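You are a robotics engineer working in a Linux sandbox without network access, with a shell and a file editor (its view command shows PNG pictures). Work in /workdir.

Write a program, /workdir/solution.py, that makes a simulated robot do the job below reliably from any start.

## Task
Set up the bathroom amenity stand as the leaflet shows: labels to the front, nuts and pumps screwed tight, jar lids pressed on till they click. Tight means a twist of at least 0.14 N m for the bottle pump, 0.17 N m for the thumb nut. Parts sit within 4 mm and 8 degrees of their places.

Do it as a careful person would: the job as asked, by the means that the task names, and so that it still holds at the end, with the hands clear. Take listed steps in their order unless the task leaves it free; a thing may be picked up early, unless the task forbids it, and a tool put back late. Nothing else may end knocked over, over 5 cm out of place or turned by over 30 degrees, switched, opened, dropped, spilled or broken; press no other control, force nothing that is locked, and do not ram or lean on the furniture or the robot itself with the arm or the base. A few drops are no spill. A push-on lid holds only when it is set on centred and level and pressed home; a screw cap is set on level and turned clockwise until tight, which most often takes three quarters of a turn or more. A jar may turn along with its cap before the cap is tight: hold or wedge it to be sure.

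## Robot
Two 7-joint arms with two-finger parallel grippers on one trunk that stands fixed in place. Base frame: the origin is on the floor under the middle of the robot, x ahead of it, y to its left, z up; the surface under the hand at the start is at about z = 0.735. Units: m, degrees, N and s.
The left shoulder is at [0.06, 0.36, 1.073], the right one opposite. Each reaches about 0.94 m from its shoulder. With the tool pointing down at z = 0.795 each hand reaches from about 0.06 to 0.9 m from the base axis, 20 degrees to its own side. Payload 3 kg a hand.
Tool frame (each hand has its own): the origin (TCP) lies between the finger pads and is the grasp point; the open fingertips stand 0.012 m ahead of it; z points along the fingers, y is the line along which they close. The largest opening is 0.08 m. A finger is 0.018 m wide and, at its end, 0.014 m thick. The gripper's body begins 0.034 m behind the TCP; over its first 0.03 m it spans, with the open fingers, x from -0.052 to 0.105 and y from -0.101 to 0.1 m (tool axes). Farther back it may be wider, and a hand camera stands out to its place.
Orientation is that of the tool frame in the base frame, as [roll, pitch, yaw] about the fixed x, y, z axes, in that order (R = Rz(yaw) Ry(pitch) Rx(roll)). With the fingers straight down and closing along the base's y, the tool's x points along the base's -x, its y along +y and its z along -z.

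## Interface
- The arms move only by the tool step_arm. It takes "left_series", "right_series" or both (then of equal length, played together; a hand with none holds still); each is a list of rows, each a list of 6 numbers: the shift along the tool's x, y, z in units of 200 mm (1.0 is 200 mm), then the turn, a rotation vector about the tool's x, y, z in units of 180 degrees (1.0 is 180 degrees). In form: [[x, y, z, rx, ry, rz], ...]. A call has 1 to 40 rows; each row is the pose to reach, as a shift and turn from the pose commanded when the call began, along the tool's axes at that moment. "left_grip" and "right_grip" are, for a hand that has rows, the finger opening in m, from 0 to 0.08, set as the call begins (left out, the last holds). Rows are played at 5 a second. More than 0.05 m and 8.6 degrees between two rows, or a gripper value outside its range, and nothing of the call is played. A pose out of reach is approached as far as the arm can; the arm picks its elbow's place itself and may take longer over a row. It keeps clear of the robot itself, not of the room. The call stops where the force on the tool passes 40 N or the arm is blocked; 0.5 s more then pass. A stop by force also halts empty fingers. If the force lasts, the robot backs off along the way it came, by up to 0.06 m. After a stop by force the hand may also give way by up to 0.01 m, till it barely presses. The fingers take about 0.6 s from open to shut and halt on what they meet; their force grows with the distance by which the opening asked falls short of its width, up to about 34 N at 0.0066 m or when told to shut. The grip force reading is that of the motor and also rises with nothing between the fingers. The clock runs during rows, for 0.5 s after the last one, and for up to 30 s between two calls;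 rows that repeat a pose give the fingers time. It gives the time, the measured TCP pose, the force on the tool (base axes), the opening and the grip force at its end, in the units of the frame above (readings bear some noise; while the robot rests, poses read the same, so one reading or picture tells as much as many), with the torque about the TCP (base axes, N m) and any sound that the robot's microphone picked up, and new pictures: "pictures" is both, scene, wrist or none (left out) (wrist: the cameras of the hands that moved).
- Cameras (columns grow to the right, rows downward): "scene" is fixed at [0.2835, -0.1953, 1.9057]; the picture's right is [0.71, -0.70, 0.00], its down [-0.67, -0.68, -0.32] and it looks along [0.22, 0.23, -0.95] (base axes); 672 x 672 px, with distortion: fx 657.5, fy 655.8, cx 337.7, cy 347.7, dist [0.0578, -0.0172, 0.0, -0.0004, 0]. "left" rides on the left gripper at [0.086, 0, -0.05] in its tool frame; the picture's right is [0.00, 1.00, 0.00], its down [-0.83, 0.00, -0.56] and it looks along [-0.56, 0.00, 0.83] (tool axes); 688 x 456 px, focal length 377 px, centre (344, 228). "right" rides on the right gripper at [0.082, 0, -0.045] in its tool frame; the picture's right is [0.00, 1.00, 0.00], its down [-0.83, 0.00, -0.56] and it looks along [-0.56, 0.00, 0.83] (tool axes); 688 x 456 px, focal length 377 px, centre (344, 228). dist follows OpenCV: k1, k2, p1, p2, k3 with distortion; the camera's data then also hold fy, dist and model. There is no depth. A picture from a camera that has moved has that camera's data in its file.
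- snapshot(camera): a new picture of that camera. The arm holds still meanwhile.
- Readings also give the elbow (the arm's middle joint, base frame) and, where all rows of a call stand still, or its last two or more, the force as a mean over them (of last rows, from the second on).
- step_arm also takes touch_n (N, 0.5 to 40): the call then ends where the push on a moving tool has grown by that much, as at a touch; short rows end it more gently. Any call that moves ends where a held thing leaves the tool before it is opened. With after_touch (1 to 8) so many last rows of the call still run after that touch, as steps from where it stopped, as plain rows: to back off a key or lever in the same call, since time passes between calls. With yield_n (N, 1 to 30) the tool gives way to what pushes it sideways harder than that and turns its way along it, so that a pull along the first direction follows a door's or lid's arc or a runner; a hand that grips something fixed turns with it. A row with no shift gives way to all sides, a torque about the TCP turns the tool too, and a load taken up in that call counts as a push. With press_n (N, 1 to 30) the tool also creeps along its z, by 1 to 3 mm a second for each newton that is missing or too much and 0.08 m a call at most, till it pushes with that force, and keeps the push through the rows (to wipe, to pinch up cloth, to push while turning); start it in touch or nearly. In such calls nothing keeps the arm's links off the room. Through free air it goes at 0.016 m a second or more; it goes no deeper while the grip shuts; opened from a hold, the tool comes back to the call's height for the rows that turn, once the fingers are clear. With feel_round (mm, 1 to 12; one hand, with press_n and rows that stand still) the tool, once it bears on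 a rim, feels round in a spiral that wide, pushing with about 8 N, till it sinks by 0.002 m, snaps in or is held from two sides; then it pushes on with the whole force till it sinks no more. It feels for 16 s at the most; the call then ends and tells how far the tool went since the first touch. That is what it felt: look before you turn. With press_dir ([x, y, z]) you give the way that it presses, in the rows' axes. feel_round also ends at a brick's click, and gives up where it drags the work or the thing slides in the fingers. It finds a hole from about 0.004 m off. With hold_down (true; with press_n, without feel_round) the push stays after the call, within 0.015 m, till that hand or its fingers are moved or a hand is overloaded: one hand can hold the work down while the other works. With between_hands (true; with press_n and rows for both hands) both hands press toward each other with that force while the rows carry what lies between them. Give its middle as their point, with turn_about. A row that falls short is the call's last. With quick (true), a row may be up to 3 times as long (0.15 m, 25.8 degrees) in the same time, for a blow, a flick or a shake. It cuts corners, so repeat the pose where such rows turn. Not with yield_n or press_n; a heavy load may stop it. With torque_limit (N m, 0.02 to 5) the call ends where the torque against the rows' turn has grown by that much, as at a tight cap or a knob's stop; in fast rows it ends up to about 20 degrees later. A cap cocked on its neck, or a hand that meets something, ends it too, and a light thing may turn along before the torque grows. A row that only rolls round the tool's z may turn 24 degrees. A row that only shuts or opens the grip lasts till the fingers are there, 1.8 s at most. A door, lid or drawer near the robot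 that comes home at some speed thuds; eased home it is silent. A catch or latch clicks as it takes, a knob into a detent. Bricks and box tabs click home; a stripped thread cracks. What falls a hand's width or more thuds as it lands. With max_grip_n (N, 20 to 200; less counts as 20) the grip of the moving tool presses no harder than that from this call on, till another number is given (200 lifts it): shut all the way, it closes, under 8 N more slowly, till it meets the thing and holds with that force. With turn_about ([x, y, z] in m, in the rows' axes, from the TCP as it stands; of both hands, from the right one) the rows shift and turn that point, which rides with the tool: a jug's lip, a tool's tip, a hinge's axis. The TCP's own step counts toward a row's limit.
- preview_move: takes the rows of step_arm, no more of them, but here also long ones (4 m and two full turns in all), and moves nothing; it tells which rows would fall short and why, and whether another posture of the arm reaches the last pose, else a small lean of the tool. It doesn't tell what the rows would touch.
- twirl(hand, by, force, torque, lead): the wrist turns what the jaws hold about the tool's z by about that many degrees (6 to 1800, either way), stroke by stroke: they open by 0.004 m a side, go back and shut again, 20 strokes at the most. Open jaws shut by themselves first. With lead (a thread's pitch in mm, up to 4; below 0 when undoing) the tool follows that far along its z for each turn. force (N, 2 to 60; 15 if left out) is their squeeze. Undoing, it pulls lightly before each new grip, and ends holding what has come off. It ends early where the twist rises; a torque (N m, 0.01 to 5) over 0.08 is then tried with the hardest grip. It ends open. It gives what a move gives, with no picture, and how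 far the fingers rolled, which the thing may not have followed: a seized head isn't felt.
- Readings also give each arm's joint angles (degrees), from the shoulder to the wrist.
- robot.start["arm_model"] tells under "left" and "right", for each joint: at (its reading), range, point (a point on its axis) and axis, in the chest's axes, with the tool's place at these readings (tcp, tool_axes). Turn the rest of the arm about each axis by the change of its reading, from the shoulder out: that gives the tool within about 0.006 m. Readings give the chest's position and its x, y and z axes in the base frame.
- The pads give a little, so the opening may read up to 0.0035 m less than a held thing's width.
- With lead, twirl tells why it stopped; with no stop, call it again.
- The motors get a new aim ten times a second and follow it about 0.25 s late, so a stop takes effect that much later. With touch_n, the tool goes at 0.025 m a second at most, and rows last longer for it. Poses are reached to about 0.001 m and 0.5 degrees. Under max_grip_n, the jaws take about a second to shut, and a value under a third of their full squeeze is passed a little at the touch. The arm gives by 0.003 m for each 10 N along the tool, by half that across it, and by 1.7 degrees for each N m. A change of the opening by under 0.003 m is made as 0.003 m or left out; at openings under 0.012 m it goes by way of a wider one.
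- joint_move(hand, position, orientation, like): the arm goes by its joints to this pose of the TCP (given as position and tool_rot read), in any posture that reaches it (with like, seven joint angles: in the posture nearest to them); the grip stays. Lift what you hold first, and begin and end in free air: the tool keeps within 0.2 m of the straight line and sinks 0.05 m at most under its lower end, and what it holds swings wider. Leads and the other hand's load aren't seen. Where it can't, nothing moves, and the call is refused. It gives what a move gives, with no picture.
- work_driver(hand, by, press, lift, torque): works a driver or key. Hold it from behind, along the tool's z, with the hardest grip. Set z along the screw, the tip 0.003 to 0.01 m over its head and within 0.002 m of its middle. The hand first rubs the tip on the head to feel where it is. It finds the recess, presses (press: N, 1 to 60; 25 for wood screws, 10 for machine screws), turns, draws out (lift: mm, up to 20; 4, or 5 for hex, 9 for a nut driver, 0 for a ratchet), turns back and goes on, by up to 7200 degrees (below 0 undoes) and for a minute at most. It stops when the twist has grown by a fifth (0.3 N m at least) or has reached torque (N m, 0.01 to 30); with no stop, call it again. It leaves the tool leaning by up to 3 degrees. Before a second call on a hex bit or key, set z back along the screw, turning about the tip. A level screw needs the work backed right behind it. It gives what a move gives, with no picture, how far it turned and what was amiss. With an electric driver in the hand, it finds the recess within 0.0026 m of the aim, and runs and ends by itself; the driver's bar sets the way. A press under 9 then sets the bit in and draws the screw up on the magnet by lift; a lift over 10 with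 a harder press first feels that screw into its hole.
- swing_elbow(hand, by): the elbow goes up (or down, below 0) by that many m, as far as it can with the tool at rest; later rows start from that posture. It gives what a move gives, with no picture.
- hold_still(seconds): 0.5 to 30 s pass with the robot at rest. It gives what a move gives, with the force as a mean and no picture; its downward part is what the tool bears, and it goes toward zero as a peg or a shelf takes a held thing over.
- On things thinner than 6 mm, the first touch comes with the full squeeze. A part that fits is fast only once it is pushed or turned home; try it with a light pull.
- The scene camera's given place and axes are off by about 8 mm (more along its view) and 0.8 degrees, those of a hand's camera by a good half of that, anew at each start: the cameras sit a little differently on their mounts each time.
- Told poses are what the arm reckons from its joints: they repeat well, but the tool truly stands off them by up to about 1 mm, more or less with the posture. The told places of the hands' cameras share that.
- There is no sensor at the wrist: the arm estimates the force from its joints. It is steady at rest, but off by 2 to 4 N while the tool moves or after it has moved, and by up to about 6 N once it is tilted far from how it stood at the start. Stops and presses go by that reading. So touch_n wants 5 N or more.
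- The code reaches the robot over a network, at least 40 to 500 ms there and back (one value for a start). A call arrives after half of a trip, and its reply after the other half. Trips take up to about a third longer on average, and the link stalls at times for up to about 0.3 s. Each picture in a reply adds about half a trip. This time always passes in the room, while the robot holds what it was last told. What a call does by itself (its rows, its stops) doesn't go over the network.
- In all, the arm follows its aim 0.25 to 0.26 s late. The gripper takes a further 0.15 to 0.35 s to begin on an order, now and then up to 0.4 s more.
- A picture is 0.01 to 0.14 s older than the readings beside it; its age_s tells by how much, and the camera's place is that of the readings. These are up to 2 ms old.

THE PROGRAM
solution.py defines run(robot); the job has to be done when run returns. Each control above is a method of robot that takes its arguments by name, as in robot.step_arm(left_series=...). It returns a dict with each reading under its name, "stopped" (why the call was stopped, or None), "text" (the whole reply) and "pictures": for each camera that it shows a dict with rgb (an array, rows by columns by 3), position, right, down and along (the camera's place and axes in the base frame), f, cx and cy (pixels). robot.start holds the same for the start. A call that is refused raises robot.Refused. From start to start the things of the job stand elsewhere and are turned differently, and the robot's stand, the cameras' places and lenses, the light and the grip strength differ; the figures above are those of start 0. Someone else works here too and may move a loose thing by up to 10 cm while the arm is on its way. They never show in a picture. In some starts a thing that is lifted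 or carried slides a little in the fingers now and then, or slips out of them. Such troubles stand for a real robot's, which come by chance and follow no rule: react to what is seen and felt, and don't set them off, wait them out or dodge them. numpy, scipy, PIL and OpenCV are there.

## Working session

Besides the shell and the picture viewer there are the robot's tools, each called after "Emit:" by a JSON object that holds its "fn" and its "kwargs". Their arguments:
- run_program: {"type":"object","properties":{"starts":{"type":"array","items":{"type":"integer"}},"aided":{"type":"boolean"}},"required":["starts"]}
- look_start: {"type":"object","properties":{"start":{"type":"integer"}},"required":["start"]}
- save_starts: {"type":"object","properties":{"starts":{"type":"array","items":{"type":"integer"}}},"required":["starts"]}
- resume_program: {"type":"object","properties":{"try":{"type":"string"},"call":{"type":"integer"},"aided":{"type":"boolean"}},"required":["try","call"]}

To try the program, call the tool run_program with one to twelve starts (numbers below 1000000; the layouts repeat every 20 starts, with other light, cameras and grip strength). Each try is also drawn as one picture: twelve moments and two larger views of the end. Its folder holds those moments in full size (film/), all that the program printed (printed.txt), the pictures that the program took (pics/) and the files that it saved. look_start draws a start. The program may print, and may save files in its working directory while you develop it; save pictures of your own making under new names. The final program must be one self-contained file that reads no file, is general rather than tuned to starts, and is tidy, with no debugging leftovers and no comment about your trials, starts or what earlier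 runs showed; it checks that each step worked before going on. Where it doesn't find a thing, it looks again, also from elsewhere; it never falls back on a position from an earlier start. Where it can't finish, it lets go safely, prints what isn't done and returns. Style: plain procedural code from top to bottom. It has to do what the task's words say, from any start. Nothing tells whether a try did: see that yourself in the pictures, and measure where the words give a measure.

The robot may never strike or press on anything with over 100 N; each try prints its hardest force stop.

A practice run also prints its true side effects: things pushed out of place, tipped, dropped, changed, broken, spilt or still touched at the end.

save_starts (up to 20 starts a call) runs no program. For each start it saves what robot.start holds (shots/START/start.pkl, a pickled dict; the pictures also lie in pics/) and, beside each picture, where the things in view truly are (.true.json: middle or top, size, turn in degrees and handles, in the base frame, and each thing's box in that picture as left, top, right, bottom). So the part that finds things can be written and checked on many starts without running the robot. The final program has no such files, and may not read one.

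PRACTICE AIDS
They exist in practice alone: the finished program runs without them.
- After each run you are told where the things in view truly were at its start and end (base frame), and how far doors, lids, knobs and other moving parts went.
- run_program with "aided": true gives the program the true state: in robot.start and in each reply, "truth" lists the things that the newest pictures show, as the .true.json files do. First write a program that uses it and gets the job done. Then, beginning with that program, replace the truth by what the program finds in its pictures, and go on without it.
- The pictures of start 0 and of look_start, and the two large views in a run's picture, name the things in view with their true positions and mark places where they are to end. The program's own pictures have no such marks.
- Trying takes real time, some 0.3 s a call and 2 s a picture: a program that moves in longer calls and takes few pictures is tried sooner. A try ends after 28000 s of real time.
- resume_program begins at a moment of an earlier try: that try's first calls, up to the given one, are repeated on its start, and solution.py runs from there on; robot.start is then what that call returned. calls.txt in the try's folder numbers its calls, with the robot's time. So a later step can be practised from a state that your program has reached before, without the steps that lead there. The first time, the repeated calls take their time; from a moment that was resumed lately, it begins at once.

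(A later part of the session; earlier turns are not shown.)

```bash
cd /workdir; cat src/e_plan.py src/f_parts.py
```

```text
# ---------------------------------------------------------------- planning

NO_MOVE = dict(cost=np.inf)
LEANS = dict(nut=2, lid=2, pump=70, sign=70)
OUTPOSTS = np.vstack([PALM[ConvexHull(PALM).vertices], PALM[::25], CUFF[ConvexHull(CUFF).vertices]])


def way_out(tool):
    """The way by which open fingers come to a thing and leave it: upward, between the jaws."""
    return unit(UP - tool[:3, 1] * tool[2, 1])


def way_up(tool):
    """Poses on the way from a thing up into free air."""
    return [shifted(tool, back * way_out(tool) + rise * UP)
            for back, rise in ((0, 0), (15, 0), (35, 0), (60, 0), (60, 45), (60, 100))]


def room_cost(hand, name, place, grip, width):
    """What the lack of room round the thing costs for this grip, and the opening to use there."""
    tool, own = place @ grip, blocks_of(name, place)
    key = (hand, width, tuple(np.round(tool[:3].ravel() + 0.001, 2)))
    if key not in link["rooms"]:
        blocks, best = obstacles(hand, [name], own), (np.inf, 0)
        for slack, cost in ((2.5, 0.9), (5, 0.3), (9, 0.0)):
            wide, room = min(width + 2 * slack, 80), np.inf
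            for step in way_up(tool):
                room = np.minimum(room, gaps(hand, step, hand_points(wide), blocks))
                if room.min() < -1:
                    break
            if room.min() > -1:
                tight = max(8 - room[len(TOPS):-len(own)].min(), 0) / 5 + 2 * max(-room.min(), 0)
                best = min(best, (cost + tight, wide))
            elif room[:-len(own)].min() < -1:
                break
        link["rooms"][key] = best
    return link["rooms"][key]


def reach_cost(hand, tools):
    """The strain at these poses and above them, with a surcharge near poses that have failed."""
    cost = np.maximum(strain(hand, tools), strain(hand, shifted(tools, 80 * UP)))
    for failed in arms[hand]["failed"]:
        apart = norm(tools[:, :3, 3] - failed[:3, 3]) / 120 + norm(tools[:, :3, 0] - failed[:3, 0]) \
            + 2 * norm(tools[:, :3, 2] - failed[:3, 2])
        cost = cost + 2 * np.maximum(1 - apart, 0)
    return cost


def overhang(tools, widths):
    """How far the hand would reach below the table's top at these poses."""
    ups, across = tools[:, 2, :3], np.abs(tools[:, 2, 1])
    fingers = (np.c_[ups[:, 0], -across, ups[:, 2]] @ FINGER.T).min(1) - across * (widths / 2 + 5) - 1
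    return np.maximum(-tools[:, 2, 3] - np.minimum(fingers, (ups @ OUTPOSTS.T).min(1) - 2.5), 0)


def headroom(hand, name, tools):
    """A quick and rather hopeful measure of the room round the arm at these poses."""
    points, room = np.hstack([moved(tools, OUTPOSTS), arm_balls(hand, tools)]), np.full(len(tools), 99.0)
    needs = np.r_[np.full(len(OUTPOSTS), 2), BALL_RADII]
    for piece in TOPS + FIXTURES + WALLS + part_blocks([name]):
        near = (distances(bundle([piece]), tools[:, :3, 3])[0] < 250) & (room > -10)
        clear = distances(bundle([piece]), points[near].reshape(-1, 3)).reshape(-1, len(needs)) - needs
        room[near] = np.minimum(room[near], clear.min(1))
    return room


def best_put(hand, name, grip, width, targets, limit=9.0):
    """The cheapest of the target poses for a thing that is held by this grip."""
    rise = overhang(targets[:1] @ grip, width)[0]
    targets = shifted(targets, rise * UP)
    best, costs = NO_MOVE, reach_cost(hand, targets @ grip) + (rise / 4) ** 2
    for index in np.argsort(costs):
        if costs[index] >= min(limit, best["cost"] - 0.05):
            break
        cost, wide = room_cost(hand, name, targets[index], grip, width)
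        if costs[index] + cost < min(limit, best["cost"]):
            best = dict(cost=costs[index] + cost, target=targets[index], release=wide)
    return best


def usual_grips(kind):
    """A kind's grips as arrays: as taken and as held, the width, how much wider it is met, and the cost."""
    holds, widths, prices = (np.array(column) for column in zip(*KINDS[kind]["grips"]))
    return holds, holds, widths, 0 * widths, prices


def tip_grips(kind, place, rows, changes):
    """Usual grips that are shifted, leant, tipped and turned by fractions of the most that is allowed."""
    _, holds, widths, _, prices = (column[rows] for column in usual_grips(kind))
    slide, back, lean, tip, turn = (changes * [7, 6, 6, 28, 35]).T
    middle, naught = middle_of(kind, place), 0 * slide
    held = holds @ nudge(np.c_[slide, naught, back, naught, lean, naught])
    tools, height = place @ held, middle[2] - lowest(kind, place)
    across = unit(tools[:, :3, 1] * [1, 1, 0])
    pivots = frame(np.stack([np.cross(across, UP), across, 0 * across + UP], -1),
                   tools[:, :3, 3] * [1, 1, 0] + middle * UP)
    taken = inv(place) @ pivots @ nudge(np.c_[naught, naught, naught, tip, naught, turn]) @ inv(pivots) @ tools
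    tips = tools[:, 2, 3] + 12.5 * tools[:, 2, 2] - 4 * np.abs(tools[:, 2, 0])
    bite = middle[2] + height - tips - widths / 2 * np.abs(np.sin(np.radians(tip)))
    prices = prices + tip ** 2 / 200 + (turn * shape_data(kind)["size"] / 1400) ** 2 + slide ** 2 / 100 \
        + norm(pivots[:, :3, 3] - middle) * np.abs(turn) / 400 \
        + np.maximum(min(12, height + 1) - bite, 0) ** 2 / 6
    return taken, held, widths, widths * (np.abs(tip) / 100 + np.abs(turn) / 100), prices


def askew_grips(name, place):
    """Grips that gain room or reach by meeting the thing askew; it comes square to the jaws as they shut."""
    kind, random, own = things[name]["kind"], np.random.default_rng(2), blocks_of(name, place)
    _, holds, widths, _, _ = usual = usual_grips(kind)
    tools, found = place @ holds, [[column[:0] for column in usual]]
    level = np.flatnonzero((np.abs(tools[:, 2, 1]) < 0.3) & (tools[:, 2, 2] < -0.6) & (widths > 10))
    alike = tools[level, :3, 1] @ tools[level[:1], :3, 1].sum(0) > 0

    def shortage(hand, tool, width, blocks):
        room = np.min([gaps(hand, step, hand_points(width), blocks) for step in way_up(tool)[::2]], 0)
        return max(8 - room[len(TOPS):-len(own)].min(), 0) / 4 + 2 * max(1 - room.min(), 0)

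    for hand, rows in itertools.product(arms, (level[alike], level[~alike])):
        blocks, rows = obstacles(hand, [name], own), np.repeat(rows, 12000 // max(len(rows), 1))
        changes = random.uniform(-1, 1, (len(rows), 5))
        for step in (0.25, 0.15, 0.08, 0.04, 0):
            if not len(rows):
                break
            table = tip_grips(kind, place, rows, changes)
            tools, wides = place @ table[0], np.minimum(table[2] + table[3] + 5, 80)
            costs = table[4] + reach_cost(hand, tools) + overhang(tools, wides - 10)
            able = np.flatnonzero(costs < 16)
            hopes = costs[able] - 2 * np.minimum(headroom(hand, name, tools[able]), 2)
            able = able[np.argsort(hopes)[:min((hopes < 12).sum(), 240)]]
            costs = costs[able] + [shortage(hand, tools[k], wides[k], blocks) for k in able]
            best = able[np.argsort(costs)[:16]]
            found.append([column[best] for column in table])
            rows, changes = np.repeat(rows[best], 12), np.repeat(changes[best], 12, 0)
            changes = np.clip(changes + step * random.normal(size=changes.shape), -1, 1)
    return [np.concatenate(column) for column in zip(*found)]


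def best_move(name, place, targets, lean=180, askew=False, limit=9.0):
    """The cheapest hand, grip and target for bringing the thing from its place to one of the targets.

    lean limits the tool's slant at the target.
    """
    kind = things[name]["kind"]
    taken, held, widths, spreads, prices = askew_grips(name, place) if askew else usual_grips(kind)
    hands, best, ends = list(arms), dict(cost=limit), targets[0] @ held
    slant = angle(ends[:, :3, 2], -UP)
    costs = np.array([prices + reach_cost(hand, place @ taken) for hand in hands])
    bounds = costs + np.where(slant < lean, lean_cost(slant), np.inf) + (overhang(ends, widths) / 4) ** 2
    for hand, bound in zip(hands, bounds):
        able = np.flatnonzero(bound < limit)
        bound[able[headroom(hand, name, place @ taken[able]) < -1]] = np.inf
    for side, index in zip(*np.unravel_index(np.argsort(bounds, axis=None)[:3000], bounds.shape)):
        if bounds[side, index] >= best["cost"] - 0.1:
            break
        hand, grip, width, cost = hands[side], held[index], widths[index], costs[side, index]
        if cost + reach_cost(hand, targets @ grip).min() < best["cost"]:
            room, wide = room_cost(hand, name, place, taken[index], width + spreads[index])
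            ending = best_put(hand, name, grip, width, targets, best["cost"] - cost - room)
            if ending is not NO_MOVE:
                best = dict(ending, cost=cost + room + ending["cost"], hand=hand, taken=taken[index], grip=grip,
                            width=width, spread=spreads[index], wide=wide, targets=targets)
    return best if "hand" in best else NO_MOVE


def seats(name):
    """The poses in which the part can be set into its place."""
    kind = things[name]["kind"]
    seat = shifted(things[name]["goal"], SEATS[kind][0] * UP)
    return np.array([seat @ pose(yaw=yaw) for yaw in KINDS[kind]["yaws"]])


def free_places(name, attitude):
    """Poses in which the thing, tipped like attitude, can be set down on free table before the arms.

    A lying thing is so turned that a leaning hand can come at it from its top end, to stand it up.
    """
    kind, middle = things[name]["kind"], inv(arms["left"]["stand"])[1, 3]
    blocks, skin = bundle(TOPS[1:] + part_blocks([name])), shell(KINDS[kind]["blocks"], 15)
    lying, yaws = abs(attitude[2, 2]) < 0.7, (0, 180) if kind == "bar" else ROUND[::2]
    heading = attitude[:2, 2 if lying else 0]
    centred = pose(yaw=-np.degrees(np.arctan2(heading[1], heading[0]))) @ frame(attitude[:3, :3], 0)
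    centred = shifted(centred, -middle_of(kind, centred) * [1, 1, 0] - lowest(kind, centred) * UP)
    turns, found = np.array([pose(yaw=yaw) for yaw in yaws]), []
    leant = turns[:, None] @ pose(z=20, pitch=40) @ np.array([DOWN, DOWN @ pose(yaw=180)])
    for hand, side in (("left", 1), ("right", -1)):
        spots = []
        for x, y, _ in patch((-170, -205, -240, -280), side * np.arange(20, 301, 40), 0):
            places = shifted(turns @ centred, [x, middle + y, 0])
            if lying:
                places = places[strain(hand, shifted(leant, [x, middle + y, 0])).min(1) < 3.3]
            room = distances(blocks, moved(places, skin).reshape(-1, 3)).min(1, initial=999)
            if len(places) and room.min() > 12:
                crowd = np.maximum(80 - room[2:], 0).sum() / 60 \
                    + max(400 - norm((shoulder_of(hand) - places[0, :3, 3])[:2]), 0) / 50
                spots.append((abs(y) / 150 + abs(x + 175) / 100 + crowd, len(spots), places))
        found += [places for _, _, places in sorted(spots)[:3]]
    if not found:
        raise RuntimeError("no free room on the table")
    return np.vstack(found)


def stations(name, place):
    """Where a thing can be set down on its way: a price, the poses, their depth and if it is taken askew.

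    First come its holders or its foot, on to which it may tip; then its side; then the way it lies now.
    """
    kind, up = things[name]["kind"], place[2, :3]
    if kind in ("pump", "sign"):
        others, yaws = bundle(part_blocks([name])), ROUND[::2] if kind == "pump" else (0, 180)
        free = [holder @ pose(yaw=yaw) for holder in HOLDERS[kind] for yaw in yaws
                if distances(others, holder[None, :3, 3]).min() > 5]
        yield 0, np.array(free), SEATS[kind][1] + 3.5 * (kind == "sign"), False
    else:
        aslant = unit(up * [1, 1, 0] + 0.01 * AHEAD)
        for tilt in (0, 6, 12, 18, 24):
            if tilt == 0 or tilt <= KINDS[kind]["settle"] and up[2] < 0.7:
                yield tilt / 8, free_places(name, tipped(UP + np.tan(np.radians(tilt)) * aslant)), 0, False
    if up[2] < -0.5:
        for dip in (0, 0.2):
            for yaw in SQUARE[:1 if is_round(kind) else 4]:
                yield 3 + 8 * dip, free_places(name, tipped(pose(yaw=yaw)[:3, 0] - dip * UP)), 0, False
    if up[2] < 0.7 or kind not in ("pump", "sign"):
        flat = levelled(kind, place, 50)
        targets = free_places(name, place if flat is None else flat)
        again = 3 * things[name]["moves"] + 4 * (up[2] < -0.5)
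        if things[name]["moves"] and kind in ("pump", "sign"):
            targets = targets[angle(targets[:, :3, 2], place[:3, 2]) > 50]
        if up[2] < 0.7:
            yield 5 + again, targets, 0, False
        if up[2] < 0.7 or not is_round(kind):
            yield 6 + again if up[2] < 0.7 else 2.5, targets, 12, True


def plan_move(name, park=False):
    """The next move for a part: into its place if that can be done well, else to a station on the way."""
    link["rooms"], thing = {}, things[name]
    kind, place, detour = thing["kind"], thing["pose"], None
    move = NO_MOVE if park else best_move(name, place, seats(name), LEANS.get(kind, 36), limit=12)
    move = dict(move, final=True, depth=SEATS[kind][1])
    for price, targets, depth, askew in stations(name, place) if move["cost"] > 3 else []:
        if detour is None:
            onward = best_move(name, targets[0], seats(name), LEANS.get(kind, 36))["cost"]
            detour = 1 + 1.5 * thing["moves"] + min(onward, 9)
        price += detour
        if price + 1 < move["cost"]:
            relay = best_move(name, place, targets, askew=askew, limit=min(move["cost"] - price, 18))
            if relay is not NO_MOVE:
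                move = dict(relay, cost=price + relay["cost"], final=False, depth=depth)
    if not np.isfinite(move["cost"]):
        raise RuntimeError("no grip has room")
    log("plan", name, move["hand"], "final" if move["final"] else "relay", move["cost"], "grip", as_step(move["grip"] @ DOWN), "askew", as_step(inv(move["grip"]) @ move["taken"])[3:], move["width"], move["wide"], move["release"], "to", as_step(move["target"]))  # DEV
    return move

# ---------------------------------------------------------------- keeping track of the parts

TABLE = ((-380, -610), (400, 600))
SIDE_AIMS = ((-120, 260), (-130, 420), (150, 440), (150, 280), (30, 350))
MIDDLE_AIMS = ((170, 90), (0, 80), (-200, 90), (-270, 330))


def around(point):
    """The region to which a thing at this point may have been moved."""
    return point[:2] - 140, point[:2] + 140


def hand_for(point):
    """The hand to look at this point with: the one that is at work, unless it is too far off."""
    def effort(hand):
        way = moved(arms[hand]["stand"], point[None])[0] - arms[hand]["shoulder"]
        return max(norm(way[:2]), 760) + 0.2 * abs(way[1]) + 70 * arms[hand]["resting"]

    return min(arms, key=effort)


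def sweep(hand, aims):
    """Pictures of these points, mirrored to the hand's own half of the table."""
    side, views = 1 if hand == "left" else -1, []
    for x, y in aims:
        views.append(look(hand, np.array([x, y * side, 30.0]), 300, views))
    return views


def take_stock(views, without=None):
    """Searches the views for the loose parts that are missing or no longer where they were."""
    loose = [name for name in things if not things[name]["done"] and name != without]
    loose.sort(key=lambda name: (things[name]["pose"] is None, things[name]["colour"] in ("white", "metal")))
    for name in loose:
        thing = things[name]
        near, hints = TABLE, HOLDERS.get(thing["kind"], [])
        if thing["pose"] is not None:
            middle = middle_of(thing["kind"], thing["pose"])
            chosen = best_views(views, middle, name)
            if len(chosen) < 2 or support(name, thing["pose"], chosen) > 0.5:
                continue
            near, hints = around(middle), [thing["pose"]]
        mark, place = search(name, views, near, hints)
        if thing["pose"] is None or mark < 0.55 or norm(middle_of(thing["kind"], place) - middle) > 3:  # DEV
            log("stock", name, mark, None if place is None else as_step(place))  # DEV
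        if mark > 0.55:
            thing["pose"] = place


def survey():
    """Calibrates both hands on the stand and finds the parts."""
    for name, kind, colour, goal, base in PARTS:
        things[name] = dict(kind=kind, colour=colour, goal=pose(*goal), base=base, pose=None, moves=0,
                            steps=0, fell=False, fastened=0, doubted=np.full(3, np.inf), done=False)
    first, views, backdrops = find_stand(), [], []
    for hand in (first, other(first)):
        seen = measure_stand(hand)
        feel_height(hand, seen)
        aim = np.array([240, 110 if hand == "left" else -110, 0])
        backdrops.append(look(hand, aim, 340, toward=np.array([0.6, 0, -0.8])))
        views += seen + sweep(hand, SIDE_AIMS)
    find_leaflet(backdrops)
    take_stock(views + backdrops)
    for kind in ("nut", "pump", "lid", "mug"):
        twins = [thing for thing in things.values() if thing["kind"] == kind and thing["pose"] is not None]
        places = sorted((thing["pose"] for thing in twins), key=lambda place: place[1, 3])
        for thing, place in zip(sorted(twins, key=lambda twin: twin["goal"][1, 3]), places):
            thing["pose"] = place


def locate(name, views=()):
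    """Measures the part's pose anew from close by; if it isn't there, searches the whole table."""
    thing, kind, views = things[name], things[name]["kind"], list(views)
    for _ in range(4):
        if thing["pose"] is None:
            take_stock(sum((sweep(hand, SIDE_AIMS + MIDDLE_AIMS) for hand in arms), []))
        if thing["pose"] is None:
            break
        aim = middle_of(kind, thing["pose"])
        hand = views[0]["hand"] if views else hand_for(aim)
        for count in (2, 3, 4, 5):
            while len(views) < count:
                views.append(look(hand, aim, 240, views, name))
            mark, place = search(name, views, around(aim), [thing["pose"]])
            place, sure = turned_right(name, place, views) if mark > 0.45 else (None, False)
            if (sure and mark > 0.65) or (count > 2 and mark < 0.65):
                break
        log("located", name, mark, sure, len(views), None if place is None else as_step(place), "views", [view["id"] for view in views])  # DEV
        thing["pose"] = place
        if place is not None and norm(middle_of(kind, place) - aim) < 45:
            take_stock(views, name)
            if distances(bundle(TOPS[2:]), place[None, :3, 3] * [1, 1, 0]).min() < 0:
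                follow_stand(views)
            return
        views = []
    raise RuntimeError("it isn't to be seen")


def landmarks(view, reach):
    """Like stand_edges, with the outlines of the parts that sit snugly in the stand."""
    found = [stand_edges(view, reach)]
    for name, thing in things.items():
        if thing["done"] and thing["kind"] in ("bottle", "bar", "jar", "lid", "mug", "dish"):
            match = edge_matches(view, thing["kind"], thing["goal"], screens(view, name), reach)
            if match:
                spots = pixels(view, match["local"]) + match["offset"][:, None] * match["normals"]
                points, clear = moved(thing["goal"], match["points"]), np.flatnonzero(match["height"] > 4)[::3]
                found.append((points[clear], spots[clear], match["normals"][clear]))
    return [np.vstack(column) for column in zip(*found)]


def stand_as_seen(view):
    """The stand's pose in this view, which shows the small errors of the arm in this posture."""
    seen, stand, sigma = np.eye(4), arms[view["hand"]]["stand"], np.array([1.5, 1.5, 0.7, 0.1, 0.1, 0.2])
    for reach in (9, 5, 3):
        told = stand @ inv(seen) @ inv(stand) @ view["told"]
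        points, spots, normals = landmarks(dict(view, told=told), reach)
        if len(points) < 30:
            return np.eye(4)

        def misses(change):
            local = moved(inv(camera_pose(view)) @ nudge(change), points)
            return dot(pixels(view, local) - spots, normals)

        change = as_step(seen)
        for scale in (reach, reach / 3, reach / 6):
            weight = 1 / np.hypot(misses(change), scale) / np.sqrt(max(1, len(points) / 60))
            change = least_squares(lambda step: np.r_[weight * misses(step), step / sigma], change,
                                   method="lm").x
        seen = nudge(change)
    log("stand seen", as_step(seen), len(points), np.median(np.abs(misses(change))))  # DEV
    return seen if np.median(np.abs(misses(change))) < 1.3 else np.eye(4)


def follow_stand(views):
    """Moves the frame along with the stand, which may have been nudged."""
    drift = np.median([as_step(stand_as_seen(view)) for view in views], 0)[[0, 1, 5]]
    x, y, yaw = np.sign(drift) * np.maximum(np.abs(drift) - [0.5, 0.5, 0.1], 0)
    for arm in arms.values():
        arm["stand"] = arm["stand"] @ pose(x, y, 0, yaw)
    for thing in things.values():
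        if thing["pose"] is not None and not thing["done"]:
            thing["pose"] = inv(pose(x, y, 0, yaw)) @ thing["pose"]


def fit_in_hand(view):
    """Corrects the grip by what the hand's camera shows of the held thing; tells if it has slid."""
    arm = arms[view["hand"]]
    name, tool = arm["holds"], inv(arm["stand"]) @ view["tool"]
    believed = tool @ inv(arm["grip"])
    place = fit_pose(name, believed, [view], (5, 4, 3, 2), (0.5, 0.3, 0.3, 0.5, 0.7, 1), tool)
    steady = best = agreement(name, place, view)[0]
    if steady < 0.75:
        for sag in (0, 3, 6, 10, 15):
            for tip in (0, 5, -5, 11, -11, 20, -20, 32, -32):
                start = shifted(tool @ pose(pitch=tip) @ inv(arm["grip"]), -sag * way_out(tool))
                trial = fit_pose(name, start, [view], (8, 5, 3, 2), (3, 0.3, 3, 1, 6, 2), tool)
                mark, share = agreement(name, trial, view)
                mark = mark * min(1, 4 * share) - 0.002 * (sag + abs(tip))
                if mark > max(best, steady + 0.12):
                    best, place = mark, trial
    change = as_step(inv(tool) @ place @ arm["grip"])
    log("in hand", name, steady, best, change, "view", view["id"])  # DEV
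    arm["grip"] = inv(place) @ tool
    return norm(change[:3]) > 2.5 or norm(change[3:]) > 2.5
```

```bash
cd /workdir; cat src/b_arm.py
```

```text
# ---------------------------------------------------------------- the arms

ROLL_RANGE = {"left": (-209, 119), "right": (-119, 209)}
LENS, LENS_AXIS = np.array([86.0, 0.0, -50.0]), np.array([-0.563, 0.0, 0.826])
FINGER = shell([block(-9, 9, 0, 14, -7, 12.5), block(-10.5, 10.5, 1, 17, -22, -7),
                block(-13, 13, 1, 26, -34, -22)], 4.7)
PALM = shell([block(-20, 20, -103, 103, -110, -34, 6), block(-53, -28, -18, 18, -82, -44),
              block(-14, 14, -14, 14, -14, 14, place=pose(96, 0, -65, pitch=-34)),
              block(-35, 35, -5, 5, -5, 5, place=pose(55, 0, -83, pitch=-24))], 9)
CUFF = shell([block(-45, 45, -45, 97, -160, -106, 25), block(-6, 6, -105, -45, -135, -106)], 14)
BALL_RADII = np.array([58, 58, 66, 62, 58, 55, 55, 70])


def hand_points(width):
    """Points on the hand in the tool's frame, and how far each has to keep from things."""
    finger = FINGER + [0, width / 2, 0]
    points = np.vstack([finger, finger * [1, -1, 1], PALM, CUFF])
    return points, np.repeat([0.7, 2.0, 5.0], [2 * len(FINGER), len(PALM), len(CUFF)])


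def shoulder_of(hand):
    return moved(inv(arms[hand]["stand"]), arms[hand]["shoulder"][None])[0]


def posture(hand, tools):
    """How the arm would stand at these tool poses, with its elbow up."""
    shoulder, along, point = shoulder_of(hand), tools[..., :3, 2], tools[..., :3, 3]

    def across(vector, axis):
        return vector - dot(vector, axis)[..., None] * axis

    outward = unit((point - shoulder) * [1, 1, 0])
    offset = unit(across(outward, along))
    for _ in range(5):
        wrist = point - 207 * along - 88 * offset
        span, line = norm(wrist - shoulder), unit(wrist - shoulder)
        bend = np.arccos(np.clip((393 ** 2 + span ** 2 - 327 ** 2) / (2 * 393 * span), -1, 1)) + 0.211
        forearm = line * np.cos(bend)[..., None] - unit(across(UP, line)) * np.sin(bend)[..., None]
        offset = unit(across(forearm + 0.25 * outward, along))
    back = -tools[..., :3, 0]
    spin = np.degrees(np.arctan2(dot(np.cross(back, offset), along), dot(back, offset)))
    middle, side, level = np.mean(ROLL_RANGE[hand]), np.cross(offset, along), unit(np.cross(UP, forearm))
    return dict(wrist=wrist, forearm=forearm, side=side, span=span,
                wring=np.degrees(np.arctan2(dot(np.cross(side, level), forearm), dot(side, level))),
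                roll=(spin - middle + 180) % 360 - 180 + middle,
                fold=np.degrees(np.arctan2(dot(forearm, offset), dot(forearm, along))),
                twist=angle(offset, across(outward, along)))


def lean_cost(lean):
    return lean / 25 + (lean / 60) ** 2


def strain(hand, tools):
    """Cost of holding the tool at these poses; infinite where the arm can't."""
    arm = posture(hand, tools)
    lean = angle(tools[..., :3, 2], -UP)
    spare = np.minimum(arm["roll"] - ROLL_RANGE[hand][0], ROLL_RANGE[hand][1] - arm["roll"])
    able = (arm["span"] < 713) & (arm["span"] > 270) & (spare > 10 + 0.15 * lean) \
        & (arm["fold"] > 0.3 * lean - 3) & (arm["twist"] < 70)
    cost = lean_cost(lean) + np.maximum(arm["span"] - 690, 0) / 25 + np.maximum(45 - spare, 0) / 25 \
        + np.maximum(20 - arm["fold"], 0) / 20
    return np.where(able, cost, np.inf)


def blocks_of(name, place):
    return [(place @ own, half, corner) for own, half, corner in KINDS[things[name]["kind"]]["blocks"]]


def part_blocks(without=()):
    """The blocks of all parts whose places are known."""
    return [piece for name, thing in things.items() if thing["pose"] is not None and name not in without
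            for piece in blocks_of(name, thing["pose"])]


def obstacles(hand, without=(), more=()):
    """Everything that this hand could run into, as a bundle that begins with the tops."""
    idle = moved(inv(arms[hand]["stand"]), rest_point(other(hand))[None])[0]
    idle_arm = block(-450, 60, -110, 135, -15, 500, place=pose(*idle))
    return bundle(TOPS + FIXTURES + WALLS + part_blocks(without) + [idle_arm] + list(more))


def arm_balls(hand, tools):
    """Middles of the balls that cover the wrist and the forearm at these tool poses."""
    arm, point, axis = posture(hand, tools), tools[..., :3, 3], tools[..., :3, 2]
    wrist, side, forearm = arm["wrist"], arm["side"], arm["forearm"]
    return np.stack([point - 185 * axis, point - 245 * axis, wrist, wrist + 45 * side, wrist + 80 * side,
                     wrist + 72 * side - 80 * forearm, wrist + 55 * side - 160 * forearm,
                     wrist - 250 * forearm], -2)


def gaps(hand, tool, body, blocks):
    """Spare room between each block and the arm, whose hand and load are given as body."""
    points, needs = moved(tool, body[0]), body[1]
    middle = points.mean(0)
    clear = distances(blocks, np.vstack([arm_balls(hand, tool), middle])) \
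        - np.r_[BALL_RADII, norm(points - middle).max()]
    near = clear[:, -1] < 25
    clear[near, -1] = (distances([part[near] for part in blocks], points) - needs).min(1)
    return clear.min(1)


def other(hand):
    return "left" if hand == "right" else "right"


def rest_point(hand):
    """Where an idle hand waits, in the base frame."""
    return arms[hand]["shoulder"] + [370, 0, -10]


def reading(hand, name):
    return link["reply"][f"{hand}_{name}"]


def told_pose(hand):
    axes = Rotation.from_euler("xyz", reading(hand, "tool_rot"), degrees=True).as_matrix()
    return frame(axes, 1000 * np.array(reading(hand, "position")))


def tool_pose(hand):
    return inv(arms[hand]["stand"]) @ told_pose(hand)


def opening(hand):
    return 1000 * reading(hand, "gripper_width")


def roll_of(hand):
    return reading(hand, "joint angles")[6] * (1 if hand == "left" else -1)


def play(hand, steps, width=None, **options):
    """Plays steps (shift and rotation vector in the tool's axes) and tells why they stopped."""
    options[f"{hand}_series"] = (np.array(steps, float) / [200, 200, 200, 180, 180, 180]).tolist()
    if width is not None:
        options[f"{hand}_grip"] = float(np.clip(width, 0, 80)) / 1000
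    link["reply"] = link["robot"].step_arm(**options)
    link["heard"] += link["reply"]["text"].partition("heard:")[2].partition("\n")[0]
    log_call(hand, steps, width, options)  # DEV
    return link["reply"]["stopped"]


def follow(hand, path, width=None, picture=False, **options):
    """Moves through these poses, in as many calls as it takes; tells why it stopped."""
    for _ in range(len(path) // 12 + 4):
        if not path:
            return None
        start = tool_pose(hand)
        path = between(start, path[0], 48, 8.4) + path[1:]
        steps = [as_step(inv(start) @ place) for place in path[:40]]
        count = next((i for i, step in enumerate(steps) if norm(step[3:]) > 150), len(steps))
        path = path[count:]
        if picture and not path:
            options["pictures"] = "wrist"
        stopped = play(hand, steps[:count], width, **options)
        if stopped:
            return stopped
    return "the arm doesn't follow" if path else None


def roll(hand, degrees, shift=(0, 0, 0), rate=23.5, **options):
    """Turns the tool about its own axis, clockwise as seen from behind, and shifts it along its axes."""
    count = max(1, int(np.ceil(abs(degrees) / rate)))
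    return play(hand, np.arange(1, count + 1)[:, None] / count * np.r_[shift, 0, 0, degrees], **options)


def square_elbow(hand):
    """Brings an elbow that has drifted sideways back up, in small swings that leave the tool in place."""
    for _ in range(6):
        joints, arm = np.array(reading(hand, "joint angles")), posture(hand, tool_pose(hand))
        if abs(joints[2]) < 10:
            break
        sign = 1 if hand == "left" else -1
        square = np.array([joints[0] + joints[2] * np.cos(np.radians(joints[1])), joints[1], 0, joints[3],
                           sign * arm["wring"], joints[5], sign * arm["roll"]])
        like = joints + (square - joints) * min(1, 20 / abs(joints[2]))
        link["reply"] = link["robot"].joint_move(hand=hand, position=reading(hand, "position"),
                                                 orientation=reading(hand, "tool_rot"), like=like.tolist())
        log_elbow(hand, joints, square)  # DEV
        if abs(reading(hand, "joint angles")[2] - joints[2]) < 3:
            break


def between(start, goal, shift=45.0, turn=8.0, laps=0):
    """Even steps from start to goal; laps adds whole turns about the vertical."""
    change = Rotation.from_matrix(goal[:3, :3] @ start[:3, :3].T)
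    quaternion = change.as_quat(canonical=True)
    yaw = np.degrees(2 * np.arctan2(quaternion[2], quaternion[3])) + 360 * laps
    tip = (Rotation.from_rotvec(-yaw * UP, degrees=True) * change).as_rotvec(degrees=True)
    way = goal[:3, 3] - start[:3, 3]
    count = int(max(1, np.ceil(norm(way) / shift), np.ceil((abs(yaw) + norm(tip)) / turn)))
    parts = np.arange(1, count + 1)[:, None] / count
    turns = Rotation.from_rotvec(parts * yaw * UP, degrees=True) \
        * Rotation.from_rotvec(parts * tip, degrees=True)
    return list(frame(turns.as_matrix() @ start[:3, :3], start[:3, 3] + parts * way))


def swing(hand, start, goal):
    """Steps from start to goal that turn the way the last joint allows, or None."""
    for laps in (0, 1, -1):
        path = between(start, goal, laps=laps)
        arm = posture(hand, np.array([start] + path))
        if np.abs(np.diff(arm["roll"])).max() < 90 and arm["span"][1:].max() < 716 \
                and arm["span"][1:].min() > 240 and arm["twist"][1:].max() < 80:
            return path
    return None


def load_points(hand, width):
    """Like hand_points, with the thing in the hand added."""
    points, needs = hand_points(width)
    if arms[hand]["holds"]:
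        name, grip = arms[hand]["holds"], arms[hand]["grip"]
        load = moved(inv(grip), shell(KINDS[things[name]["kind"]]["blocks"], 7))
        points, needs = np.vstack([points, load]), np.r_[needs, np.full(len(load), 1.0)]
    return points, needs


def route(hand, goal, width):
    """The way to the goal in two parts: up as far as is needed and across, then down. Or None.

    The hand may draw back toward a haven to turn there. Where room is short at the outset, it may
    stay so, but may not get any shorter.
    """
    start, blocks = tool_pose(hand), obstacles(hand, [arms[hand]["holds"]])
    body = load_points(hand, width)
    least = np.minimum(gaps(hand, start, body, blocks) - 0.01, 0)
    base = max(min(start[2, 3], 170), goal[2, 3])
    if not arms[hand]["holds"] and norm((goal - start)[:2, 3]) > 40:
        base = max(base, 150)
    levels = [base + rise for rise in (0, 25, 50, 80, 120, 170)] + [z for z in (240, 160) if z < base]
    havens = moved(inv(arms[hand]["stand"]), rest_point(hand)[None])[0], np.array([-100.0, 0.0, 0.0])
    best, best_merit = None, -np.inf
    for haven, level in itertools.product((None,) + havens, levels):
        price = 0.03 * abs(level - base) + 3 * (haven is not None)
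        if best_merit > 17.3 - price:
            continue
        corners = first, last = [shifted(end, UP * max(level - end[2, 3], 0)) for end in (start, goal)]
        if haven is not None:
            pivot = first[:3, 3] + 150 * unit((haven - start[:3, 3]) * [1, 1, 0])
            corners = [first, frame(first[:3, :3], pivot), frame(last[:3, :3], pivot), last]
        legs = [swing(hand, a, b) for a, b in zip(corners, corners[1:])]
        if None in legs:
            continue
        room = np.min([gaps(hand, place, body, blocks) for place in sum(legs, [first])], 0)
        if (room > least).all() and min(room.min(), 18) - price > best_merit:
            up = between(start, first, 35) + [first] if first[2, 3] > start[2, 3] + 1 else []
            best = sum((leg + leg[-1:] for leg in legs), up)[:-1], between(last, goal, 35) + [goal]
            best_merit = min(room.min(), 18) - price
    return best


def travel(hand, goal, width=None, picture=False):
    """Brings the tool to the goal through free air, after the other hand has made way."""
    if not arms[other(hand)]["resting"]:
        rest(other(hand))
    arms[hand]["resting"] = False
    go(hand, goal, width, picture)


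def go(hand, goal, width=None, picture=False):
    way = route(hand, goal, max(opening(hand), width or 0))
    if way is None:
        raise RuntimeError(f"no free way for the {hand} hand")
    stopped = follow(hand, way[0], width)
    if not stopped:
        square_elbow(hand)
        stopped = follow(hand, way[1], picture=picture)
    miss = as_step(inv(goal) @ tool_pose(hand))
    if stopped or norm(miss[:3]) > 6 or norm(miss[3:]) > 4:
        raise RuntimeError(f"the {hand} hand didn't arrive: {stopped}")


def rest(hand):
    go(hand, inv(arms[hand]["stand"]) @ pose(*rest_point(hand)) @ DOWN)
    arms[hand]["resting"] = True


def wake(robot):
    """Takes the first readings and draws both hands back to where they wait."""
    link.update(robot=robot, reply=robot.start, heard="", rooms={}, aim=None, trouble="it doesn't stay there")
    chest = 1000 * np.array(robot.start["chest position"])
    for hand in ROLL_RANGE:
        arms[hand] = dict(shoulder=chest + 1000 * np.array(robot.start["arm_model"][hand]["point"][0]),
                          stand=np.eye(4), mount=np.eye(4), holds=None, grip=None, resting=True,
                          gain=np.ones(3, np.float32), failed=[])
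    for hand in ROLL_RANGE:
        start, goal = tool_pose(hand), pose(*rest_point(hand)) @ DOWN
        back = frame(start[:3, :3], [goal[0, 3], start[1, 3], goal[2, 3]])
        follow(hand, between(start, back) + between(back, goal), 80)
        square_elbow(hand)
```

```bash
cd /workdir; cat dev/t_fall.py dev/t_opts.py dev/t_flow.py dev/fake.py dev/ed.py; nproc; free -g
```

```text
"""plans from sampled fallen poses: t_fall.py seed count kinds"""
from t_hard import *
def fallen(n,rng):
    t=S.things[n]; k=t['kind']; others=S.bundle(S.FIXTURES+S.WALLS[:3]+S.part_blocks([n])); skin=S.shell(S.KINDS[k]['blocks'],6)
    for _ in range(300):
        xy=t['pose'][:2,3]+(t['goal']-t['pose'])[:2,3]*rng.random()+rng.normal(size=2)*35
        ways=([] if k in('pump','sign') else [np.eye(4)])+(S.KINDS[k]['rests'] if k!='bar' else []); ways=ways[:1]+ways[1:2]+ways[-1:]
        p=S.pose(yaw=rng.uniform(0,360) if k!='bar' else rng.normal()*15)@ways[rng.integers(len(ways))]
        p=S.shifted(p,np.r_[xy,0]-S.middle_of(k,p)*[1,1,0]-S.lowest(k,p)*S.UP)
        z=max(m[2,3]+h[2] for m,h,c in S.TOPS if (abs(xy-m[:2,3])<h[:2]).all()); tag=f'z{z:.0f}'
        for x,y,a,b,c in S.POCKETS:
            blk=S.bundle([S.block(x-a,x+a,y-b,y+b,-99,200,c)])
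            if S.distances(blk,np.r_[xy,30][None]).max()<0:
                for _ in range(30):
                    q=S.shifted(p,np.r_[np.array([x,y])-xy+rng.normal(size=2)*5,0])
                    if S.distances(blk,S.moved(q,skin)).max()<0: p,z,tag=q,S.FLOOR,'pocket'; break
        p=S.shifted(p,z*S.UP); P=S.moved(p,skin)
        if S.distances(others,P).min()>1 and (tag=='pocket' or S.distances(S.bundle(S.TOPS),P).min()>-1): return p,tag
def trial(s,n,rng,verbose=False):
    prep(s); S.things['locking bar']['pose']=S.pose(-175,0,0)
    for m,t in S.things.items():
        if m==n: break
        t['pose']=t['goal']
    t=S.things[n]; p,tag=fallen(n,rng); t['pose']=p; out=[]; t0=time.time(); S.log=lambda *a:None
    for k in range(5):
        try: m=S.plan_move(n)
        except RuntimeError as e: out.append('FAIL'); break
        out.append(f"{m['cost']:.0f}"); q=m['target']
        if m['final']: break
        if t['kind'] not in('pump','sign') or q[2,2]<.7:
            r=S.levelled(t['kind'],q,30); q=q if r is None else r; q=S.shifted(q,-S.lowest(t['kind'],q)*S.UP)
        t['pose']=q; t['moves']+=1
    else: out.append('FAIL-loop')
    return f"{s} {n} {tag} {S.middle_of(t['kind'],p)[:2].round()} up{p[2,2]:.0f} {' '.join(out)} {time.time()-t0:.0f}s"
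if __name__=='__main__':
    seed,count=int(sys.argv[1]),int(sys.argv[2])
    for kind in sys.argv[3:]:
        R=[]
        for i in range(seed,seed+count):
            rng=np.random.default_rng(i); names=[p[0] for p in S.PARTS if p[1]==kind]
            R.append(f'#{i} '+trial([0,1,2,3,5,6,7,8,10,11,13,15,16,17,19][rng.integers(15)],names[rng.integers(len(names))],rng))
        print(kind,sum('FAIL' in r for r in R),'of',count,flush=True); [print('   ',r,flush=True) for r in R if 'FAIL' in r]
import sys; sys.path.insert(0,'/workdir/dev')
from t_fall import *
def opts(s,n,p):
    prep(s)
    for m,t in S.things.items():
        if m==n: break
        t['pose']=t['goal']
    t=S.things[n]; t['pose']=p=S.shifted(p,-S.lowest(t['kind'],p)*S.UP); print(n,S.as_step(p).round())
    for price,targets,depth,askew in S.stations(n,p):
        if askew: continue
        t0=time.time(); r=S.best_move(n,p,targets,limit=18)
        print('  ',price,len(targets),'tilt',S.angle(targets[0][:3,2],S.UP).round(),round(r['cost'],1),r is not S.NO_MOVE and (r['hand'],S.as_step(r['grip']@S.DOWN).round(),S.angle((p@r['grip'])[:3,2],-S.UP).round(),S.angle((r['target']@r['grip'])[:3,2],-S.UP).round()),f'{time.time()-t0:.0f}s')
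if __name__=='__main__':
    opts(16,'left thumb nut',S.pose(-175,60,0,0,180))
    opts(16,"blue jar's lid",S.pose(-175,60,0,0,180))
    opts(16,"blue jar's lid",S.pose(-175,60,0,0,90))
    opts(16,'left thumb nut',S.pose(-175,60,0,0,90))
    for y in (0,90,125): opts(16,'shower gel pump',S.pose(-175,60,0,0,90)@S.pose(yaw=y))
"""whole job on a kinematic stand-in with perfect vision"""
from off import *
import time,copy
from fake import Fake
def flow(s,verbose=False):
    S=code(*'abcdefgh'); A,T,wall=pickle.load(open(f'/workdir/dev/world{s}.pkl','rb')); W={n:t['pose'] for n,t in T.items()}; out=[]; R=Fake(s); st=dict(width=None,turn=0)
    def log(*a):
        if verbose or a[0] in('TROUBLE','GAVE UP') or (a[0]=='plan' and (a[3]=='relay' or a[4]>3.5)) or 'Traceback' in str(a[0]): out.append(' '.join(f'{x:.1f}' if isinstance(x,float) else str(x) for x in (a[1:5] if a[0]=='plan' else a)))
    S.log=log; S.log_elbow=lambda *a:None; S.log_call=S.log_view=S.save_state=S.dump=lambda *a:None
    def find_stand():
        for h in A: S.arms[h]['stand']=A[h]['stand']
        S.WALLS[3]=wall; return 'left'
    S.find_stand=find_stand; S.measure_stand=lambda h:[]; S.feel_height=S.find_leaflet=lambda *a:None
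    def take_view(h):
        t=S.told_pose(h); return dict(hand=h,tool=t,told=t@S.pose(*S.LENS),id=0)
    S.take_view=take_view
    def stock(v,w=None):
        for n,t in S.things.items():
            if t['pose'] is None: t['pose']=W[n]
    S.take_stock=stock; S.search=lambda n,v,near,h:(1.,h[0]); S.turned_right=lambda n,p,v:(p,True); S.follow_stand=lambda v:None; S.best_views=lambda v,*a:v; S.fit_pose=lambda n,p,*a:p; S.agreement=lambda *a:(1.,1.); S.stand_as_seen=lambda v:np.eye(4)
    g0=S.grasp
    def grasp(n,m,f=200): st.update(width=m['width'],turn=0); g0(n,m,f)
    r0=S.release
    def release(h,w):
        n=S.arms[h]['holds']; v=r0(h,w)
        if n=='soap' and S.things[n]['pose'][2,3]>26: S.things[n]['pose'][2,3]=25.1
        t=S.things[n]; q=S.levelled(t['kind'],t['pose'],30)
        if t['pose'][0,3]<-140 and q is not None: t['pose']=S.shifted(q,-S.lowest(t['kind'],q)*S.UP)
        return v
    S.release=release
    S.grasp=grasp; S.lower=lambda h,g,d,b:S.glide(h,g,6) or 0
    s0=R.step_arm
    def step(**k):
        h='left' if 'left_series' in k else 'right'; r=s0(**k)
        if k.get(h+'_grip')==0: r[h+'_gripper_width']=(st['width'] or 0)/1000
        q=list(r[h+'_joint angles']); q[6]=float(S.posture(h,S.inv(S.arms[h]['stand'])@S.frame(S.Rotation.from_euler('xyz',r[h+'_tool_rot'],degrees=True).as_matrix(),1000*np.array(r[h+'_position'])))['roll'])*(1 if h=='left' else -1); r[h+'_joint angles']=q
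        if 'press_n' in k: r['text']='heard: snap'
        if k.get('touch_n')==7: r['stopped']='touch'
        return r
    R.step_arm=step; t0=time.time(); S.print=lambda *a:out.append(' '.join(map(str,a))); S.run(R)
    print(s,A['left']['stand'][:2,3].round(),f'cpu {time.time()-t0:.0f} sim {R.t:.0f}:',('\n' if verbose else '; ').join(out if verbose else list(dict.fromkeys(out))[:14]),flush=True)
if __name__=='__main__':
    for s in sys.argv[1:]: flow(int(s.rstrip('v')),s.endswith('v'))
"""kinematic stand-in for the robot, to catch plain errors offline"""
import numpy as np,pickle,copy
from scipy.spatial.transform import Rotation as Rot
class Fake:
    class Refused(Exception): pass
    def __init__(s,n):
        s.start=pickle.load(open(f'/workdir/shots/{n}/start.pkl','rb')); s.r=copy.copy(s.start); s.t=0
    def step_arm(s,**k):
        r=s.r=dict(s.r); r['stopped']=None; r['text']=''
        for h in('left','right'):
            if h+'_series' in k:
                rows=np.array(k[h+'_series']); assert 1<=len(rows)<=40
                P=np.vstack([np.zeros(6),rows]); RR=Rot.from_rotvec(P[:,3:]*np.pi)
                assert (np.linalg.norm(np.diff(P[:,:3],axis=0),axis=1)*.2).max()<=.05,'shift'
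                d=(RR[:-1].inv()*RR[1:]).as_rotvec(degrees=True)
                assert np.linalg.norm(d,axis=1).max()<=(24 if abs(d[:,:2]).max()<1e-6 else 8.6),'turn'
                R=Rot.from_euler('xyz',r[h+'_tool_rot'],degrees=True)
                r[h+'_position']=list(np.array(r[h+'_position'])+R.apply(rows[-1,:3]*.2)); r[h+'_tool_rot']=list((R*RR[-1]).as_euler('xyz',degrees=True))
                if h+'_grip' in k: r[h+'_gripper_width']=k[h+'_grip']
                s.t+=len(rows)*.2+.8; r['time_s']=round(s.t,1)
        return r
    def joint_move(s,**k): return s.r
    def hold_still(s,**k): return s.r
import re,sys
def sub(f,a,b,n=1):
    p=f'/workdir/src/{f}'; import glob; p=glob.glob(p+'*.py')[0]; s=open(p).read()
    assert s.count(a)>=1,(f,a[:60]); assert n==0 or s.count(a)==n,(f,a[:60],s.count(a))
    open(p,'w').write(s.replace(a,b))
def fn(f,name,new):
    import glob; p=glob.glob(f'/workdir/src/{f}*.py')[0]; s=open(p).read()
    m=re.search(r'^def '+name+r'\(.*?(?=^\S|\Z)',s[s.index('def '+name+'(') if s.startswith('def '+name+'(') else s.index('\ndef '+name+'(')+1:].replace('def '+name,'def '+name,1),re.S|re.M) if 0 else None
    i=s.index('\ndef '+name+'(')+1; m=re.search(r'\n\S',s[i+4:]); j=i+4+m.start()+1 if m else len(s)
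    tail=s[i:j]; gap=tail[len(tail.rstrip('\n')):]
    open(p,'w').write(s[:i]+(new.strip('\n')+gap if new.strip() else '')+s[j:])
2
               total        used        free      shared  buff/cache   available
Mem:               3           0           3           0           0           3
Swap:              0           0           0
```

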